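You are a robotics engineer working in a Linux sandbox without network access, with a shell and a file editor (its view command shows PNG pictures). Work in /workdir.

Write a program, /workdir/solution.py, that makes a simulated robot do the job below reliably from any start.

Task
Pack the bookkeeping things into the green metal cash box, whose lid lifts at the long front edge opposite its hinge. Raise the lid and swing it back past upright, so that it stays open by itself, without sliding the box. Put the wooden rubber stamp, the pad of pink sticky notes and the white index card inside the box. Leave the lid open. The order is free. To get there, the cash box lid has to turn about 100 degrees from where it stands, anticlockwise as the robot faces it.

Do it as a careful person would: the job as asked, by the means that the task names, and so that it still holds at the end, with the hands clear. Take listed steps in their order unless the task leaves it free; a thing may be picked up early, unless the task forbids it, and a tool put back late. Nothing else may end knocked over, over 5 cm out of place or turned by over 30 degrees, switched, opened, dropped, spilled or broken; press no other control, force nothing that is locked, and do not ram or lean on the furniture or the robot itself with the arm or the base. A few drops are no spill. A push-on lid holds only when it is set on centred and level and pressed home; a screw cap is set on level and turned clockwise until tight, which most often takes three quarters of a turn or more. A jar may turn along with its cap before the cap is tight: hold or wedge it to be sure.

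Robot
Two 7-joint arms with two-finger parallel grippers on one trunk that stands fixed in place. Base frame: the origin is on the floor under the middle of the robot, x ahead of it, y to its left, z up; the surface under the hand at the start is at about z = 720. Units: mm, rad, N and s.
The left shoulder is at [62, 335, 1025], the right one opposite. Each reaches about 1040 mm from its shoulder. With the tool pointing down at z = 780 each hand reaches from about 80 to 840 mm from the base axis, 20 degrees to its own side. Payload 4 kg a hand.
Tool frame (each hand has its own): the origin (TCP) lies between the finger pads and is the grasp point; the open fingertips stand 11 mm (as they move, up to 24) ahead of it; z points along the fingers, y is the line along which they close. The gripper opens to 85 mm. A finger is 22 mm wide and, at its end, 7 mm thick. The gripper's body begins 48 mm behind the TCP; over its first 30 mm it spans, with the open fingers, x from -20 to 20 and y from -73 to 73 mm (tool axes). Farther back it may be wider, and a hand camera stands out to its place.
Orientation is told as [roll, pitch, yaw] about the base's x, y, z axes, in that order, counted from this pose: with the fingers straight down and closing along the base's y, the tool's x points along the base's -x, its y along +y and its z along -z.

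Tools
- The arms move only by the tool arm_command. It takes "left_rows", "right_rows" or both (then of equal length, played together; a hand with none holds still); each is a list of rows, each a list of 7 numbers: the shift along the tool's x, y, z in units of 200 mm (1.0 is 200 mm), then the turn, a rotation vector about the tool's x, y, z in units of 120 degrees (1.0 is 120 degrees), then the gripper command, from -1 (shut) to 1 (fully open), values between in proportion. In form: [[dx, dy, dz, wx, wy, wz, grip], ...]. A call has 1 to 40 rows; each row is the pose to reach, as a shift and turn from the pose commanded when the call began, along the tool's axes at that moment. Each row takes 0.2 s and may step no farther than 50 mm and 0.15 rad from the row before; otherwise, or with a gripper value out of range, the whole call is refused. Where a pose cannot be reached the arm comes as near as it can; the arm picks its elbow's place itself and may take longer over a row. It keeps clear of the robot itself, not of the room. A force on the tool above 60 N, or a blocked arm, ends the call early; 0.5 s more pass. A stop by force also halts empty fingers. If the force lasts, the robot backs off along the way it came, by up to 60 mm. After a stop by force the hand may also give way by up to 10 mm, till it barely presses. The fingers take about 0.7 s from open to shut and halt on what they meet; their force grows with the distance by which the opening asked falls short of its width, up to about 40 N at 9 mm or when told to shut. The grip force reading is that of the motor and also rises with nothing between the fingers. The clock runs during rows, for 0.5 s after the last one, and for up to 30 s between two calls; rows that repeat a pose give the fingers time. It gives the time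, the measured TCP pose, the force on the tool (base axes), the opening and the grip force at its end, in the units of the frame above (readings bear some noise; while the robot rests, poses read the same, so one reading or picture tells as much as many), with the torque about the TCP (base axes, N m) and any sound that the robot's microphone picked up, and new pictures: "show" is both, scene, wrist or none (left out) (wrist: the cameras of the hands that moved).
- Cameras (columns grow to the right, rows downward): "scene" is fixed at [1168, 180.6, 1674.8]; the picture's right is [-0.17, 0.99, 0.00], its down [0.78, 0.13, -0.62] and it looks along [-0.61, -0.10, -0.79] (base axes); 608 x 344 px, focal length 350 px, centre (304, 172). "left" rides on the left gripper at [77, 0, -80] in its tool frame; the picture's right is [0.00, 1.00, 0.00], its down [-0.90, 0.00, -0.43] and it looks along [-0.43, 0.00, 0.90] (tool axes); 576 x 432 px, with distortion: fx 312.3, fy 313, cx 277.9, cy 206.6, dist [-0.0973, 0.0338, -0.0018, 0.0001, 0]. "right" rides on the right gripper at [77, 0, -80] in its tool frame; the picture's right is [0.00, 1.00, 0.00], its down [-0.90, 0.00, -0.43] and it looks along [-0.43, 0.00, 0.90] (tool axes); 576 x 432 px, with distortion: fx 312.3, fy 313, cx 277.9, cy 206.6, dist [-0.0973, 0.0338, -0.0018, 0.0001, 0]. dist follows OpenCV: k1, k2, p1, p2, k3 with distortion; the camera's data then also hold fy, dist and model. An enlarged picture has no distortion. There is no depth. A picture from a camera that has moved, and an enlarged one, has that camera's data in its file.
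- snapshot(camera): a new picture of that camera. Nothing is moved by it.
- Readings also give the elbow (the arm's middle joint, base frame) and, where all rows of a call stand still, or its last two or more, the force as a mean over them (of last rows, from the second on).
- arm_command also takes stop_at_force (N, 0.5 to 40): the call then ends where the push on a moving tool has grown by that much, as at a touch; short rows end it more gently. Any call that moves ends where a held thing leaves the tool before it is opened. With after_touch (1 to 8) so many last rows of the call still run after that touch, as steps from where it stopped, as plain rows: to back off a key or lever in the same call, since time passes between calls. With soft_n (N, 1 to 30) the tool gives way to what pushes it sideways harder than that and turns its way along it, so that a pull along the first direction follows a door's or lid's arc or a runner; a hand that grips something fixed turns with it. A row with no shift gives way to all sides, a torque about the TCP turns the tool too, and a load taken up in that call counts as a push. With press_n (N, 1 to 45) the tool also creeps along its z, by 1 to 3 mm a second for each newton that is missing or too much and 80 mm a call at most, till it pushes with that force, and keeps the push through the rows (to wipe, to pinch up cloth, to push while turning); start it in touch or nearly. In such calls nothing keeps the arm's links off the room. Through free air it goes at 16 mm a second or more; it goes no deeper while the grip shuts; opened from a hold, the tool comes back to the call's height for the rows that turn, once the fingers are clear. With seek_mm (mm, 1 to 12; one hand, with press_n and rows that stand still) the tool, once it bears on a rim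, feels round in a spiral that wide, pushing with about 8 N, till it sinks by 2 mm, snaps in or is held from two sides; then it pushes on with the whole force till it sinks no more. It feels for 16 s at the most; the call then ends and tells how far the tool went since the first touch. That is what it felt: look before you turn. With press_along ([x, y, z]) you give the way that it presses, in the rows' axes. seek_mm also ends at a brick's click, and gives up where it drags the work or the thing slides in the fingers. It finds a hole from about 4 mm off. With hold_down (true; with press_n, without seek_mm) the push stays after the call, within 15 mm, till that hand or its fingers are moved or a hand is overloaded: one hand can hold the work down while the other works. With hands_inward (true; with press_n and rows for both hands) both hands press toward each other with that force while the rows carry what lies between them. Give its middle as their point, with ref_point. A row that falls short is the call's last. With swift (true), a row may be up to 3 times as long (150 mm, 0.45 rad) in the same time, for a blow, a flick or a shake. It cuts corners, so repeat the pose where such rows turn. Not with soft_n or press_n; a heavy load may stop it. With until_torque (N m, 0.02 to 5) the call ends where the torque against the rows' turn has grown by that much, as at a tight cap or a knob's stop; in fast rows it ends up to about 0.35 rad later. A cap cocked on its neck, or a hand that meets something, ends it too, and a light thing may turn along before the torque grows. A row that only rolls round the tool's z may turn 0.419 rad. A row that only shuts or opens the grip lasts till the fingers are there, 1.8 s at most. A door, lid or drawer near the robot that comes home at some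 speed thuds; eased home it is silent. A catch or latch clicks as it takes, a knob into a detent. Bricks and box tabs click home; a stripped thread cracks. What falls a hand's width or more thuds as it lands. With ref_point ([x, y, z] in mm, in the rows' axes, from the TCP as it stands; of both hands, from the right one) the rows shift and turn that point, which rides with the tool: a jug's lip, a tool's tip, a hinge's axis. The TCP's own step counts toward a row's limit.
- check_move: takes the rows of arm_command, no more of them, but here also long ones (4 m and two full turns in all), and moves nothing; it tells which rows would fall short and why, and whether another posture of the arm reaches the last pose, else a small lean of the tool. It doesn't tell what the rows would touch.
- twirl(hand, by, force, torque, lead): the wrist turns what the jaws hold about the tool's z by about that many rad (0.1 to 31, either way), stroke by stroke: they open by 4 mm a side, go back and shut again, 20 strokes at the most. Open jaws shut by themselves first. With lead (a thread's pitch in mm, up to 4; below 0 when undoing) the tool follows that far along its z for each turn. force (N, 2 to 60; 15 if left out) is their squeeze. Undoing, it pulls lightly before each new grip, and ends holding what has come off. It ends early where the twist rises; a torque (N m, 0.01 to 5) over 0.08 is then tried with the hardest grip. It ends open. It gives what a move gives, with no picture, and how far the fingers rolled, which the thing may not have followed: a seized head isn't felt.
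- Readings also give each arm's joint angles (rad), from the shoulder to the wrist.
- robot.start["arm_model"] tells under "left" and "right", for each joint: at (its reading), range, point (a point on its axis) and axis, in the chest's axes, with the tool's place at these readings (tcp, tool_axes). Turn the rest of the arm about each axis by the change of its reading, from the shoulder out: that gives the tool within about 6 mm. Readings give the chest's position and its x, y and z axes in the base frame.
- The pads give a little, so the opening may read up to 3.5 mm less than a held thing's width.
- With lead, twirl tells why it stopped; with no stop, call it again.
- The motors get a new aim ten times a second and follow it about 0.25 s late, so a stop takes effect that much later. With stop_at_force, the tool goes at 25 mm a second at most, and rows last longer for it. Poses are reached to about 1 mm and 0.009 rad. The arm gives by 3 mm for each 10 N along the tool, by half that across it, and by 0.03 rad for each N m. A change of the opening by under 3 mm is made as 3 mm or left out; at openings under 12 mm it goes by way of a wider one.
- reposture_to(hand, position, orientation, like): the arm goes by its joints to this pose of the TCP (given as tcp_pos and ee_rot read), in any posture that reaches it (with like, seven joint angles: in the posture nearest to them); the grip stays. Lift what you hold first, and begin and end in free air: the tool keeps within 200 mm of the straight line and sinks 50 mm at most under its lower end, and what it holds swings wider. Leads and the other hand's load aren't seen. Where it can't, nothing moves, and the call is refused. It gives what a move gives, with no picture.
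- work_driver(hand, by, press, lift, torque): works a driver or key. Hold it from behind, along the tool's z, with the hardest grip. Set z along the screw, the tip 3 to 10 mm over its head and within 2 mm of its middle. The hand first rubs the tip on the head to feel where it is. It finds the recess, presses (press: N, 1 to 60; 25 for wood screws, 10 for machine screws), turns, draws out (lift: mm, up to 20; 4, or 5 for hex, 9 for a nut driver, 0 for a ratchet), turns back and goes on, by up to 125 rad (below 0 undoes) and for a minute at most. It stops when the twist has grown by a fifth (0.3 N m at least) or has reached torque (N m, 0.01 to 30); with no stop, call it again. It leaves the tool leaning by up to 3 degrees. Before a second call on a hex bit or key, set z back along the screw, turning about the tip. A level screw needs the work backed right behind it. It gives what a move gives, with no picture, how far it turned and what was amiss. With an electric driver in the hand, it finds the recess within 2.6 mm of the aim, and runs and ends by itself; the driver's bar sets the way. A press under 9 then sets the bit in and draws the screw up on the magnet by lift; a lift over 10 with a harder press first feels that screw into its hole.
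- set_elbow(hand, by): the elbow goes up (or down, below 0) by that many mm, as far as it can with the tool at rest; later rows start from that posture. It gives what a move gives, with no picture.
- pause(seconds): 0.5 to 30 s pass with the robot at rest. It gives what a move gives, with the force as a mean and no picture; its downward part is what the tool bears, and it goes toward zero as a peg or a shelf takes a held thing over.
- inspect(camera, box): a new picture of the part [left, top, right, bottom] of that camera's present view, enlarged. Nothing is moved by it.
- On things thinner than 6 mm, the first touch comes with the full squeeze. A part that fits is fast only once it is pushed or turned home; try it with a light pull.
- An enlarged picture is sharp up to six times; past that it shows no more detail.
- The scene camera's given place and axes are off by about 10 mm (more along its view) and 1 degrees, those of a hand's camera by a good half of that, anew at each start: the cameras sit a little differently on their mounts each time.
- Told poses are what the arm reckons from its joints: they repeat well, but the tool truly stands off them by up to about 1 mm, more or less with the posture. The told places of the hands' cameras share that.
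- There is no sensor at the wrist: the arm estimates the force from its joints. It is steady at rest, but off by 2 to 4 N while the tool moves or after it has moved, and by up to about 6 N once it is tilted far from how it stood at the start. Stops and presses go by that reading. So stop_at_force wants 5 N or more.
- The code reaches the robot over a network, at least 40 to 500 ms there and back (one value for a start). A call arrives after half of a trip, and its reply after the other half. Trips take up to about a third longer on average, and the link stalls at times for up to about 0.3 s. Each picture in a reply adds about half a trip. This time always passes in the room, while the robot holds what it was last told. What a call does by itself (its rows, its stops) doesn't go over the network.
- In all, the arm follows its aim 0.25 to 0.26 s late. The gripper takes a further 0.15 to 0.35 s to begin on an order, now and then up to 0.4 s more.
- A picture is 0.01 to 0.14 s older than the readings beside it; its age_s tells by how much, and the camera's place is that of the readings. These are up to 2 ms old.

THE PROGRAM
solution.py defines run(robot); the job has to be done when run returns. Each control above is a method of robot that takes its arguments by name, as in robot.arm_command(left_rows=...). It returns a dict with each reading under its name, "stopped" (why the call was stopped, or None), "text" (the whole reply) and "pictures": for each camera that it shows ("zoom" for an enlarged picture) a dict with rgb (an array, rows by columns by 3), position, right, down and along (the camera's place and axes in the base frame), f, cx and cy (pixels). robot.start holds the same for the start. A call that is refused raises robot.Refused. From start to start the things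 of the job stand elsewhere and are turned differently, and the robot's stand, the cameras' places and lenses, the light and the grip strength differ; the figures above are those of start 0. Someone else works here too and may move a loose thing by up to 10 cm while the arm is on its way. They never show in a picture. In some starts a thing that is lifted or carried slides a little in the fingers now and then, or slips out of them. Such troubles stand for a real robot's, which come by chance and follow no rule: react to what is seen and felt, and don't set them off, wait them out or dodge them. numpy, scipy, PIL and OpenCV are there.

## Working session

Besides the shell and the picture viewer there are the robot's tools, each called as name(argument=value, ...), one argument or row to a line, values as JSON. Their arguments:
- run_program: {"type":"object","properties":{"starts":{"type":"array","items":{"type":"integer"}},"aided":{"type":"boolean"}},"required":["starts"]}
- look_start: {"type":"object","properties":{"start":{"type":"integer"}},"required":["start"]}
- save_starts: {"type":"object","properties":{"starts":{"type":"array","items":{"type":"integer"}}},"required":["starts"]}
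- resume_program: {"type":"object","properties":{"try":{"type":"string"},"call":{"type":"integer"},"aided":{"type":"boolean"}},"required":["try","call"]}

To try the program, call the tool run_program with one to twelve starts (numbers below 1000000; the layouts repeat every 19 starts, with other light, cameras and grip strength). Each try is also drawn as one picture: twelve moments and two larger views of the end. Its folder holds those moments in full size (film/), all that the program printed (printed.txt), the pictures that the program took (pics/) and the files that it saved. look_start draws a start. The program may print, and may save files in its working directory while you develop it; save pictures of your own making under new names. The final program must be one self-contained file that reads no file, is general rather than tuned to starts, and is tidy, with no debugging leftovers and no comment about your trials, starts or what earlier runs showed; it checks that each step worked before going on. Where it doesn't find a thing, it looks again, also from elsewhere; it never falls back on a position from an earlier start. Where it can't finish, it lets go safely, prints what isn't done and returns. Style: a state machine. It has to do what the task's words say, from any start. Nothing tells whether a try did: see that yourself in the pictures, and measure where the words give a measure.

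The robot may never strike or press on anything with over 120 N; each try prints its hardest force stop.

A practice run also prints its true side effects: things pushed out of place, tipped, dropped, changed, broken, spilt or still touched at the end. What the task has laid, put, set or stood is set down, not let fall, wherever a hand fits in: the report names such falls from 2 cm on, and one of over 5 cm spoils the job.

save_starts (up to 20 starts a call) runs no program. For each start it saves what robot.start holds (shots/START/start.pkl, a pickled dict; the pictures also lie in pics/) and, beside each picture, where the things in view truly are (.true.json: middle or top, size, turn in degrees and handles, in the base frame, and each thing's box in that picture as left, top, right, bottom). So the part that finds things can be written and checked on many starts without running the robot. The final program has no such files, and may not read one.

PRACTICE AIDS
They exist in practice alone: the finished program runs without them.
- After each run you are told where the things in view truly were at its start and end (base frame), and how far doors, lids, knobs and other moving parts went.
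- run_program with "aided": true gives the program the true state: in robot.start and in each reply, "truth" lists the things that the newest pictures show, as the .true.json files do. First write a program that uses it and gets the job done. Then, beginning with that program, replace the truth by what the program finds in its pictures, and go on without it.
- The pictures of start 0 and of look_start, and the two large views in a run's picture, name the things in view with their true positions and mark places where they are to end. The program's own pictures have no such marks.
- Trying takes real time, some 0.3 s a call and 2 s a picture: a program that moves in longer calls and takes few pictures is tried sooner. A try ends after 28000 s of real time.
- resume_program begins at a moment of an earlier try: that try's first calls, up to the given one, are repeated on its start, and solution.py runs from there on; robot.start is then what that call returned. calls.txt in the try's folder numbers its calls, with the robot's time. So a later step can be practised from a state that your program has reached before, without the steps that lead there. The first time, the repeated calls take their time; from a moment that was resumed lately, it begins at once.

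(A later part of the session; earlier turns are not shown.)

```bash
cd /workdir && ls && wc -l src/*.py && cat build.sh && cat src/dev.py
```

```text
__pycache__
ba.py
build.sh
cal.pkl
cam.py
e1.py
e2.py
e3.py
e4.py
e5.py
e6.py
e7.py
e8.py
ed.py
evp.py
final.py
fm.py
kin.py
lg.py
lg.sh
lib.py
m.py
mont.py
off.py
pics
pm.py
runs
rv.py
shots
sm.py
solution.py
src
start0
t1.py
t10.py
t11.py
t12.py
t13.py
t14.py
t15.py
t16.py
t17.py
t18.py
t19.py
t2.py
t20.py
t21.py
t22.py
t23.py
t3.py
t4.py
t5.py
t6.py
t7.py
t8.py
t9.py
tr.py
tv.py
view
  111 src/dev.py
  185 src/p1_base.py
  432 src/p2_vision.py
  246 src/p3_arm.py
  243 src/p4_plans.py
  500 src/p5_job.py
 1717 total
#!/bin/sh
cd /workdir
python3 - "$@" <<'PY'
import sys
parts=[open(f'src/{n}.py').read().strip('\n') for n in('p1_base','p2_vision','p3_arm','p4_plans','p5_job')]
s='\n\n\n'.join(parts)+'\n'
open('final.py','w').write(s)
if 'dev' in sys.argv: s+=open('src/dev.py').read()
open('solution.py','w').write(s)
PY
python3 -m py_compile solution.py && wc -l solution.py


# ======== development harness
import time as _time, traceback as _tb, pickle as _pk
np.set_printoptions(precision=1, suppress=True, linewidth=220)
_log = None
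def LOG(*a):
    print(*a, file=_log, flush=True)
class _Spy:
    def __init__(s, r):
        s.r = r; s.start = r.start; s.Refused = r.Refused; s.n = 0; s.truth = {}
    def __getattr__(s, name):
        def call(**kw):
            s.n += 1
            try: o = getattr(s.r, name)(**kw)
            except s.r.Refused as e:
                LOG(f'  #{s.n} {name} REFUSED {e}'); raise
            for t in o.get('truth') or []: s.truth[t['name']] = t
            if name == 'snapshot':
                LOG(f'  #{s.n} snap {kw["camera"]}', [(t['name'][:10], t['centre'], t.get('yaw', t.get('now')), t.get('tilt')) for t in o.get('truth') or [] if 'centre' in t and t['name'][:4] in ('cash', 'inde', 'rubb', 'stic')])
                _pk.dump(dict(pic={k: v for k, v in o['pictures'][kw['camera']].items() if k != 'rgb'}, P=_state(), w=None if kw['camera'] == 'scene' else getattr(_P, kw['camera']).read('opening')), open(f'v{s.n:03d}.pkl', 'wb'))
                return o
            if name == 'check_move':
                if 'would fall short' in o['text']: LOG(f'  #{s.n} check stop', o['text'][:260].replace('\n', ' '))
                return o
            h = kw.get('hand') or ('right' if 'right_rows' in kw else 'left')
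            extra = [x[:160] for x in o['text'].split('\n') if x and not x.startswith(('left', 'right', 'time', 'chest', 'stopped'))]
            LOG(f'  #{s.n} {name[:4]} {h[0]} n={len(kw.get(h + "_rows", []))}', *[k[:7] for k in kw if k in ('stop_at_force', 'press_n')], 't', o['time'], o[h + '_tcp_pos'], 'F', o[h + '_contact_force'], 'w', o[h + '_opening'], o[h + '_grasp_force'], 'q', np.round(o[h + '_joint angles'], 2).tolist(), o['stopped'] or '', extra or '')
            return o
        return call
def _pp(p): return None if p is None else (p.place, p.axes)
def _state():
    s = _P.scene
    return dict(box=_pp(s.box), lid=s.lid_angle, edge=_pp(s.edge), things={k: _pp(v) for k, v in s.things.items()}, mount={'left': _P.left.mount_error, 'right': _P.right.mount_error}, left=_pp(_P.left.pose), grip=_pp(_P.grip), thing=_P.thing)
def _show(p): return None if p is None else np.r_[p.place, np.degrees(yaw_of(p))]
def _wrap_state(name):
    f = getattr(Packer, name)
    def g(self):
        s = self.scene
        LOG('STATE', name, self.thing, '| box', _show(s.box), round(np.degrees(s.lid_angle), 1), 'edge', _show(s.edge), {k[:6]: _show(v) for k, v in s.things.items()})
        try: return f(self)
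        except Trouble as e:
            LOG('TROUBLE', name, e); raise
    g.__name__ = name
    setattr(Packer, name, g)
for _n in 'find_box survey find_parking open_lid locate grasp set_down slide_pad slide_card pinch_card lay_card check review recover put_back finish report'.split(): _wrap_state(_n)
def _wrap_see(name):
    f = globals()[name]
    def g(*a, **k):
        r = f(*a, **k)
        if name == 'fit_mount': out = None if r is None else np.r_[r[:3], np.degrees(r[3:])]
        elif name in ('see_card', 'see_solid'): out = [(round(float(q), 2), _show(p), round(float(p.axes[2, 2]), 1)) for q, p in r]
        elif name == 'track_box': out = (round(float(r[0]), 2), _show(r[1]), round(float(np.degrees(a[2])), 1))
        elif name == 'track_held_card': out = None if r is None else _show(a[1].inverse() * r)
        else: out = _show(r)
        LOG('     ', name, a[1] if name in ('see_solid', 'see_colour_in_box') else '', out)
        return r
    globals()[name] = g
for _n in 'fit_mount see_card see_solid track_box see_table_edge track_held_card see_colour_in_box'.split(): _wrap_see(_n)
_route = Scene.route
def _r(self, arm, goal, balls, load=None):
    t = _time.process_time(); poses = _route(self, arm, goal, balls, load)
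    if load is not None:
        pts = np.array([p.out(load) for p in [arm.pose] + poses])
        LOG('      carry', _P.thing, 'len', round(np.linalg.norm(np.diff(pts, axis=0), axis=1).sum()), 'z', pts[0, 2].round() - 720, pts[:, 2].max().round() - 720, pts[-1, 2].round() - 720, 'inside', self.inside_edge(pts).min().round(), 'twist', np.degrees([arm.twist(arm.pose), arm.twist(goal)]).round(), 'cpu', round(_time.process_time() - t, 1))
    return poses
Scene.route = _r
FAULTS = {}
_follow = Arm.follow
_fault = {}
def _f(self, poses, openings=None):
    name = _P.thing
    if self.side == 'left' and _P.grip is not None and name in _fault and not _P.parking:
        ys = [_P.scene.box.into(middle_of(name, p * _P.grip)) for p in poses]
        hit = [k for k, y in enumerate(ys) if abs(y[0]) < 84 and y[1] < _fault[name] + 12 and y[2] > 55]
        if hit:
            k = hit[0]; p = poses[k].shifted(_P.scene.box.axes[:, 1] * max(0, _fault.pop(name) - ys[k][1]))
            _follow(self, poses[:k] + [p]); LOG('FAULT', name, _P.scene.box.into(middle_of(name, p * _P.grip)))
            self.open_to(OPEN); _P.robot.pause(seconds=0.5); self.open_to(0)
            raise Trouble('fault')
    return _follow(self, poses, openings)
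Arm.follow = _f
HOOKS = {'nograsp', 'boxshift', 'boxshift2'}
_bg = best_grasp
def best_grasp(arm, scene, name, spots):
    if name == PAD and 'nograsp' in HOOKS: HOOKS.discard('nograsp'); return None
    return _bg(arm, scene, name, spots)
_wb = Packer.watch_box
def _w(self):
    if self.grip is not None and 'boxshift' in HOOKS and self.thing == STAMP: HOOKS.discard('boxshift'); self.scene.box = self.scene.box.shifted((50, -40, 0))
    return _wb(self)
Packer.watch_box = _w
_ol = Packer.open_lid
def open_lid(self):
    if 'boxshift2' in HOOKS: HOOKS.discard('boxshift2'); self.scene.box = self.scene.box.shifted((-20, 55, 0))
    return _ol(self)
Packer.open_lid = open_lid
def run(robot):
    global _log, _P
    _resumed = 'scene' not in robot.start['pictures']
    _rs = np.random.RandomState(0 if _resumed else int(robot.start['pictures']['scene']['rgb'].sum()) % 2 ** 31)
    if 'arm_model' not in robot.start: robot.start['arm_model'] = {'left': {'point': [0, [62, 335, 0]]}, 'right': {'point': [0, [62, -335, 0]]}}
    robot.start.setdefault('chest position', [0, 0, 1024.8])
    for k, v in FAULTS.items(): _fault[k] = _rs.choice(v)
    _log = open('log.txt', 'w')
    _P = Packer(_Spy(robot))
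    if _resumed: _P.fallen.add(PAD); _P.scene.box = Pose((520, -187, 720), yawed(radians(45))); _P.scene.lid_angle = LID_OPEN; _P.left.go(_P.left.pose.shifted(100 * UP))
    try: _P.run()
    except Exception:
        LOG(_tb.format_exc()); raise
    LOG('END cpu', _time.process_time(), dict(_P.tries))
```

```bash
cd /workdir && cat src/p5_job.py
```

```text
# ---------------------------------------------------------------- the job

ORDER = (PAD, CARD, STAMP)
MOST_TRIES = 8
SWEEP = [(520, 60), (700, 160), (800, 320), (720, -60), (880, 120), (420, -60)]
UPRIGHT_POSTURE = (0.3, 0.4, 0.2, 1.55, -0.1, 1.25, 1.5)
LEVEL_POSTURE = (-0.7, 0.9, 0.2, 1.85, 1.5, -1.7, 1.15)


class Packer:
    """The state machine. Each state does one step, checks it, and gives the next state."""

    def __init__(self, robot):
        self.robot = robot
        self.left, self.right = Arm(robot, "left"), Arm(robot, "right")
        self.scene = Scene()
        self.tries = Counter()
        self.thing = None
        self.grip = None
        self.parking = None
        self.fallen = set()
        self.hand_is_level = False

    def run(self):
        state = self.choose
        while state:
            try:
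                state = state()
            except (Trouble, self.robot.Refused) as trouble:
                print(f"{state.__name__}: {trouble}")
                state = self.recover if self.may_try("recover", 5 * MOST_TRIES) else self.report

    # ---- states

    def choose(self):
        scene = self.scene
        self.parking = None
        if scene.box is None:
            return self.find_box if self.may_try("box") else self.report
        if scene.edge is None:
            return self.survey if self.may_try("survey") else self.report
        if scene.lid_angle < LID_STAYS:
            for self.thing in (STAMP, PAD):
                if hinders_lid(self.left, scene, self.thing) and self.may_try(("park", self.thing)):
                    return self.find_parking
            return self.open_lid if self.may_try("lid") else self.finish
        for self.thing in ORDER:
            if not scene.holds(self.thing) and self.may_try(self.thing):
                return self.locate
        return self.review if self.may_try("review", 3) else self.finish

    def find_box(self):
        for arm in (self.left, self.right):
            arm.unflip_shoulder()
        rough = next(filter(None, map(see_box, self.views_for_box())), None)
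        if rough is None:
            raise Trouble("the box was not found")
        self.measure_box(rough[0])
        self.watch_box()
        return self.choose

    def survey(self):
        """Finds the things that may be in the lid's way, and the table's edge."""
        scene = self.scene
        spot = scene.box.out((190, 110, 0))
        self.travel(self.left, Pose(spot + UP * (140 + 30 * self.tries["survey"]), attitude(yaw_of(scene.box) + np.pi)))
        view = self.left.look()
        for name in (PAD, STAMP):
            seen = see_thing(view, name, spot, 400)
            if seen:
                scene.things[name] = seen[0]
            else:
                self.find(name)
        rough = see_table_edge(view, spot) or see_table_edge(self.scene_view(), spot)
        if rough is not None:
            spot = rough.out((0, -150, 0))
            scene.edge = see_table_edge(self.look_at(spot, WIDE_LOOK), spot)
        if scene.edge is None:
            raise Trouble("the table's edge was not found")
        return self.choose

    def find_parking(self):
        scene = self.scene
        if CARD not in scene.things:
            self.find(CARD)
        for spot in scene.box.out([(300, 130, 0), (40, 215, 0)]):
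            view = self.look_at(spot, WIDE_LOOK)
            self.parking = (self.parking or []) + list(parking_spots(scene.without(self.thing), view))
        if not self.parking:
            raise Trouble(f"there is no bare place for the {self.thing}")
        return self.locate

    def open_lid(self):
        right, scene = self.right, self.scene
        self.travel(self.left, self.resting_pose())
        self.travel(right, Pose(scene.box.out((-80, 0, 135)), attitude(yaw_of(scene.box) + np.pi / 2)))
        quality, box = track_box(right.look(), scene.box, 0.0)
        if quality < 0.75 or np.linalg.norm(box.place - scene.box.place) > 12:
            self.measure_box(scene.box)
            raise Trouble("the box has moved")
        scene.box = box
        radius = 172.5 - wrapped(1.5 * (self.tries["lid"] - 1), 9)
        before, under = (lid_hand(box, 0, r, -12, radians(15), 70, radians(12)) for r in (200, radius))
        right.go(right.pose.shifted(60 * UP))
        right.open_to(70)
        right.go(before.shifted(150 * UP))
        right.go(before)
        right.go(under, 8)
        stopped = right.play(*zip(*lid_stroke(box, radius)))
        right.play(right.line(right.pose, right.pose.backed(52)))
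        scene.lid_angle = LID_OPEN
        if stopped:
            raise Trouble(f"the lid did not follow: {stopped}")
        self.watch_box()
        return self.choose

    def locate(self):
        if not self.find(self.thing):
            raise Trouble(f"the {self.thing} was not found")
        if self.scene.holds(self.thing):
            return self.choose
        return self.slide_card if self.thing == CARD else self.grasp

    def grasp(self):
        """Closes in on the pad or the stamp, looking again on the way, and lifts it."""
        left, scene, name = self.left, self.scene, self.thing
        goal = best_grasp(left, scene, name, self.spots())
        if goal is None:
            if name == PAD:
                return self.slide_pad
            raise Trouble(f"there is no room to take the {name}")
        for distance in (90, 45):
            before = scene.things[name]
            self.travel(left, goal.backed(distance))
            seen = see_thing(self.masked(left.look(), name), name, before.place, 100)
            if not seen or np.linalg.norm(seen[0].place - before.place) > 15:
                raise Trouble(f"the {name} is not where it was")
            scene.things[name] = seen[0]
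            goal = cheapest(((angle_between(goal, pose), pose) for _, pose in ranked(grasps(left, scene, name))),
                            f"take the {name}")
        left.open_to(WIDE_OPENING[name])
        left.go(goal.backed(30))
        if left.feel(goal):
            raise Trouble(f"a finger met something beside the {name}")
        left.open_to(0)
        if not self.still_holds():
            raise Trouble(f"the fingers did not close on the {name}")
        self.grip = goal.inverse() * scene.things[name]
        left.go(left.pose.shifted(OVER_TABLE * UP), 8)
        return self.set_down

    def set_down(self):
        """Lowers the pad or the stamp till it rests, in the box or on a parking spot, and lets go."""
        left, scene, name = self.left, self.scene, self.thing
        goal = cheapest([best_set_down(left, scene, name, self.grip, self.spots())], f"set the {name} down")
        if self.parking:
            self.travel(left, goal.shifted(OVER_TABLE * UP))
        else:
            self.carry_to_box(goal.shifted(OVER_FLOOR * UP))
        if not left.feel(goal.shifted(12 * UP), 5):
            left.feel(goal.shifted(-10 * UP), 2)
        self.check_hold()
        if left.pose.place[2] - goal.place[2] > 22:
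            raise Trouble(f"the {name} met something on its way down")
        scene.things[name] = goal * self.grip
        self.grip = None
        self.fallen.discard(name)
        left.open_to(WIDE_OPENING[name])
        left.go(left.pose.shifted(OVER_RIM * UP), 20)
        return self.check

    def slide_pad(self):
        """Draws the pad out of a corner in which the open fingers have no room."""
        start, end = cheapest(pad_strokes(self.left, self.scene), f"slide the {PAD}")
        self.travel(self.left, start.shifted(60 * UP))
        self.left.open_to(DRAG_OPENING)
        self.draw(start, end)
        return self.choose

    def slide_card(self):
        """Draws the card under the fingertips, stroke by stroke, till nearly half of it overhangs."""
        left, scene = self.left, self.scene
        for name in (STAMP, PAD):
            if hinders_card(left, scene, name) and self.may_try(("park", name)):
                self.thing = name
                return self.find_parking
        for _ in range(10):
            if scene.inside_edge(scene.things[CARD].place) < CARD_INSIDE_EDGE + 5:
                return self.pinch_card
            start, end = cheapest(card_strokes(left, scene, 110), "slide the card")
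            self.travel(left, start.shifted(50 * UP))
            if not self.see_card_stays():
                raise Trouble("the card is not where it was")
            left.open_to(DRAG_OPENING)
            left.go(start.shifted(8 * UP))
            self.draw(start, end)
        raise Trouble("the card does not slide to the edge")

    def pinch_card(self):
        """Takes the overhanging card by its faces and brings it in over the table."""
        def way_in(pose):
            return [pose.backed(PINCH_RUN).shifted(120 * UP), pose.backed(PINCH_RUN), pose]

        left, scene = self.left, self.scene
        self.level_hand()
        goal = cheapest(card_pinches(left, scene), "take the card", lambda pose: left.reaches(way_in(pose)))
        left.open_to(PINCH_OPENING)
        for pose in way_in(goal)[:2]:
            left.go(pose)
        met_something = left.feel(goal)
        if not met_something:
            left.open_to(0)
        if not self.still_holds():
            left.open_to(PINCH_OPENING)
            for pose in way_in(goal)[1::-1]:
                left.go(pose, 20)
            raise Trouble("a finger met something beside the card" if met_something else "the fingers missed the card")
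        self.grip = left.pose.inverse() * scene.things[CARD]
        left.go(goal.shifted(22 * UP), 8)
        tilted = turned(-goal.axes[:, 0] * radians(25)) @ goal.axes
        left.go(Pose(goal.place + 80 * UP - 60 * scene.edge.axes[:, 0], tilted), 20)
        return self.lay_card

    def lay_card(self):
        """Stands the card's far edge on the box's floor and lets its near edge down on the lower finger."""
        left, scene = self.left, self.scene
        touch = cheapest(card_lay_downs(left, scene, self.grip), "lay the card down")[0][0]
        self.carry_to_box(touch.shifted(OVER_RIM * UP))
        view = self.right.look()
        view.hide([left.pose.out(part) for part in finger_shape(0)], 4)
        seen = track_held_card(view, left.pose * self.grip)
        if seen is not None:
            self.grip = left.pose.inverse() * seen
        steps = cheapest(card_lay_downs(left, scene, self.grip), "lay the card down")
        touch = steps[0][0]
        left.go(touch.shifted(OVER_RIM * UP))
        left.feel(touch, 5)
        self.check_hold()
        if left.pose.place[2] - touch.place[2] > 15:
            raise Trouble("the card met something on its way down")
        laid = scene.box.into((touch * self.grip).place)
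        scene.things[CARD] = Pose(scene.box.out((*laid[:2], BOX_FLOOR)), scene.box.axes)
        self.grip = None
        self.fallen.discard(CARD)
        left.follow(*zip(*steps))
        left.go(left.pose.backed(25).shifted(10 * UP), 10)
        left.go(left.pose.shifted(OVER_RIM * UP), 20)
        self.stand_hand_up()
        return self.check

    def check(self):
        if not self.find(self.thing):
            raise Trouble(f"the {self.thing} is not where it was left")
        return self.choose

    def review(self):
        """Looks once more at all that should be in the box, and at the lid."""
        scene = self.scene
        view = self.look_at(scene.box.place, WIDE_LOOK)
        for name in ORDER:
            if scene.holds(name) and see_colour_in_box(view, name, scene.box) is None:
                self.find(name)
        self.travel(self.left, self.resting_pose())
        self.watch_box()
        return self.choose if self.undone() else self.finish

    def recover(self):
        """Backs off from a step that failed. What is still held is put down; else the work is chosen anew."""
        left, scene, name = self.left, self.scene, self.thing
        left.reading = self.right.reading = self.robot.pause(seconds=1)
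        if self.grip is not None and self.still_holds():
            if not self.may_try(("put", name), 3):
                return self.put_back
            left.play(left.line(left.pose, left.pose.shifted(30 * UP), 15))
            self.watch_box()
            return self.lay_card if name == CARD else self.set_down
        slipped = self.grip is not None
        if slipped:
            scene.things[name] = flat_pose((*middle_of(name, left.pose * self.grip)[:2], 0), TABLE)
            self.fallen.add(name)
            self.grip = None
        if left.pose.place[2] < TABLE + 130:
            if left.read("opening") > DRAG_OPENING + 5 and name in (PAD, STAMP):
                left.open_to(WIDE_OPENING[name])
            left.play(left.line(left.pose, left.pose.shifted(90 * UP), 20))
        self.stand_hand_up()
        if scene.box is not None:
            self.watch_box()
        return self.check if slipped else self.choose

    def put_back(self):
        """Sets what cannot be packed down where it was taken from."""
        left, scene, name = self.left, self.scene, self.thing
        goal = scene.things[name] * self.grip.inverse()
        self.travel(left, goal.shifted(OVER_RIM * UP))
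        left.feel(goal)
        self.grip = None
        left.open_to(PINCH_OPENING if name == CARD else WIDE_OPENING[name])
        left.go(left.pose.backed(PINCH_RUN), 20)
        self.stand_hand_up()
        return self.choose

    def finish(self):
        self.travel(self.left, self.resting_pose())
        self.travel(self.right, self.watching_pose())
        return self.report

    def report(self):
        if self.grip is not None:
            self.left.feel(self.left.pose.shifted(-300 * UP), 5)
            self.left.open_to(WIDE_OPENING[self.thing])
            self.left.play(self.left.line(self.left.pose, self.left.pose.shifted(OVER_RIM * UP)))
        undone = self.undone() + [f"the {name} slipped out and fell into the box instead of being set down"
                                  for name in self.fallen if self.scene.holds(name)]
        print("Not done: " + "; ".join(undone) if undone else "The lid is open and all three things are in the box.")
        return None

    # ---- keeping track

    def may_try(self, what, most=MOST_TRIES):
        self.tries[what] += 1
        return self.tries[what] <= most

    def undone(self):
        lid = ["the lid is not open"] if self.scene.lid_angle < LID_STAYS else []
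        return lid + [f"the {name} was not seen in the box" for name in ORDER if not self.scene.holds(name)]

    def spots(self):
        return self.parking or list(box_spots(self.scene, self.thing))

    def still_holds(self):
        opening = self.left.read("opening")
        return opening > 1 and abs(opening - GRIP_WIDTH[self.thing]) < 8

    def check_hold(self):
        if not self.still_holds():
            raise Trouble(f"the {self.thing} has slipped out")

    # ---- getting about

    def watching_pose(self):
        toward = yaw_of(self.scene.box) + radians(35)
        return Pose(self.scene.box.place - 280 * heading(toward) + 250 * UP, attitude(toward, radians(72), toward))

    def resting_pose(self):
        return Pose(self.left.shoulder + (440, -70, -20), attitude(radians(-90)))

    def travel(self, arm, goal):
        """Takes a hand to a pose, clear of all that is known: with what it holds, or else opening on the way."""
        name = self.thing
        if arm is self.left and self.grip is not None:
            balls = np.vstack([hand_balls(GRIP_WIDTH[name]), thing_balls(name, self.grip)])
            arm.follow(self.scene.without(name).route(arm, goal, balls, middle_of(name, self.grip)))
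            self.check_hold()
        elif arm.miss(goal) > 3 or arm.asked_opening != OPEN:
            poses = self.scene.route(arm, goal, hand_balls(OPEN))
            poses += poses[-1:] * (0 if arm.asked_opening == OPEN else 3)
            arm.follow(poses, [OPEN] * len(poses))

    def carry_to_box(self, hover):
        """Carries a thing low over the table to the box's left end, and only there lifts it over the rim."""
        left, scene = self.left, self.scene
        if not scene.in_box(left.pose.place):
            for _, porch in ranked(porches(left, scene, self.thing, self.grip, hover))[:1]:
                self.travel(left, porch)
        if self.watch_box():
            raise Trouble("the box has moved")
        self.travel(left, hover)

    def draw(self, start, end):
        """Sets the fingertips on a flat thing, draws it along a stroke, and looks where it has got to."""
        left, scene, name = self.left, self.scene, self.thing
        if not left.feel(start.shifted(-16 * UP), 2):
            raise Trouble(f"the fingers did not touch the {name}")
        end = Pose(at_height(end.place, left.pose.place[2]), end.axes)
        left.play(left.line(left.pose, end, 3), press_n=14, press_along=(-UP @ end.axes).tolist())
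        left.play(left.line(left.pose, left.pose.shifted(50 * UP), 10))
        scene.things[name] = scene.things[name].shifted(0.9 * level(end.place - start.place))
        if not self.find(name):
            raise Trouble(f"the {name} went out of sight")

    def level_hand(self):
        """Brings the left arm into the posture in which its fingers lie level and point at the table."""
        toward = radians(-45)
        self.travel(self.left, self.resting_pose())
        self.left.reposture(Pose(self.left.shoulder + (540, 95, -25), attitude(toward - np.pi / 2, np.pi / 2, toward)),
                            LEVEL_POSTURE)
        self.hand_is_level = True

    def stand_hand_up(self):
        """Brings a level left hand back into the arm's upright posture, high beside the table."""
        if self.hand_is_level:
            left, rest = self.left, self.resting_pose()
            self.travel(left, Pose(rest.place + (100, 0, 0), left.pose.axes))
            left.reposture(rest, UPRIGHT_POSTURE)
            self.hand_is_level = False

    # ---- looking

    def scene_view(self):
        return View(self.robot.snapshot(camera="scene")["pictures"]["scene"])

    def views_for_box(self):
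        yield self.right.look()
        yield self.scene_view()
        yield self.left.look()
        for spot in ((480, -200), (600, -350), (600, -50)):
            self.right.go(Pose(at_height(spot, TABLE + 330), attitude(np.pi)))
            yield self.right.look()

    def measure_box(self, rough):
        """Finds the box and its lid anew, from right above a rough pose."""
        self.right.go(Pose(rough.out((0, 0, 300)), attitude(yaw_of(rough) + radians(170))))
        seen = see_box(self.right.look())
        if seen is None:
            raise Trouble("the box is not where it seemed to be")
        self.scene.box, self.scene.lid_angle = seen

    def watch_box(self):
        """Looks at the box and its lid from where the right hand waits. Tells whether they have changed."""
        scene, before = self.scene, self.scene.lid_angle
        self.travel(self.right, self.watching_pose())
        view = self.right.look()
        view.hide([self.left.pose.out(corners((-50, 115), (-75, 75), (25, -320)))])
        scene.lid_angle = see_lid(view, scene.box)
        quality, box = track_box(view, scene.box, scene.lid_angle)
        moved = quality < 0.6 or np.linalg.norm(box.place - scene.box.place) > 18
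        if moved:
            self.measure_box(scene.box)
            self.travel(self.right, self.watching_pose())
        return moved or scene.lid_angle != before

    def look_at(self, spot, distance, fruitless=()):
        self.travel(self.left, cheapest(viewpoints(self.left, self.scene, spot, distance, fruitless), "look"))
        return self.left.look()

    def masked(self, view, name):
        """The view without the parts in which the lid or another thing may cover a thing."""
        scene = self.scene
        lid = lid_pose(scene.box, scene.lid_angle)
        view.hide([lid.out(part) for part in LID_SHAPE])
        view.hide([pose.out(part) for other, pose in scene.things.items() for part in SHAPES[other]
                   if other != name and (name == CARD or other == STAMP)])
        return view

    def see_card_stays(self):
        card = self.scene.things[CARD]
        seen = see_thing(self.masked(self.left.look(), CARD), CARD, card.place, 30)
        return bool(seen) and np.linalg.norm(seen[0].place - card.place) < 10

    def guesses(self, name):
        """Places where a thing may be: where it was, what the scene camera shows, and what wider looks show."""
        scene = self.scene
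        last = scene.things.pop(name, None)
        wide = [at_height(spot, TABLE) for spot in SWEEP]
        if scene.lid_angle > LID_STAYS:
            wide.insert(0, scene.box.place)
        if last is not None:
            yield last.place
            wide.insert(0, last.place)
        for pose in see_thing(self.scene_view(), name, at_height((680, 130), TABLE), 330)[:2]:
            yield pose.place
        for spot in wide:
            view = self.look_at(spot, WIDE_LOOK)
            seen = see_thing(view, name, spot, 220)[:2] or filter(None, [see_colour_in_box(view, name, scene.box)])
            for pose in seen:
                yield pose.place

    def find(self, name):
        """Tries each guess with a close look, and notes the thing's pose. Tells whether it was found."""
        scene, fruitless = self.scene, []
        for guess in self.guesses(name):
            for _ in range(2):
                spot = at_height(guess, TABLE + (40 if name == STAMP else 0))
                view = self.masked(self.look_at(spot, CLOSE_LOOK, fruitless), name)
                seen = see_thing(view, name, guess, 110, scene.ground(guess))
                if not seen or np.linalg.norm(level(seen[0].place - guess)) < 50:
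                    break
                guess = seen[0].place
            pose = seen[0] if seen else see_colour_in_box(view, name, scene.box)
            if pose is None and scene.in_box(guess):
                pose = see_colour_in_box(self.look_at(scene.box.place, WIDE_LOOK), name, scene.box)
            if pose is not None:
                scene.things[name] = pose
                if name == CARD and not scene.holds(CARD):
                    self.refine_edge(view, pose.place)
                return True
            fruitless.append(view.tool)
        return False

    def refine_edge(self, view, near):
        """Takes the table's edge from the view that showed the card, so that both share their errors."""
        edge = see_table_edge(view, near)
        if edge is not None and abs(self.scene.inside_edge(edge.place)) < 12 \
                and abs(wrapped(yaw_of(edge) - yaw_of(self.scene.edge))) < radians(3):
            self.scene.edge = edge


def run(robot):
    Packer(robot).run()
```

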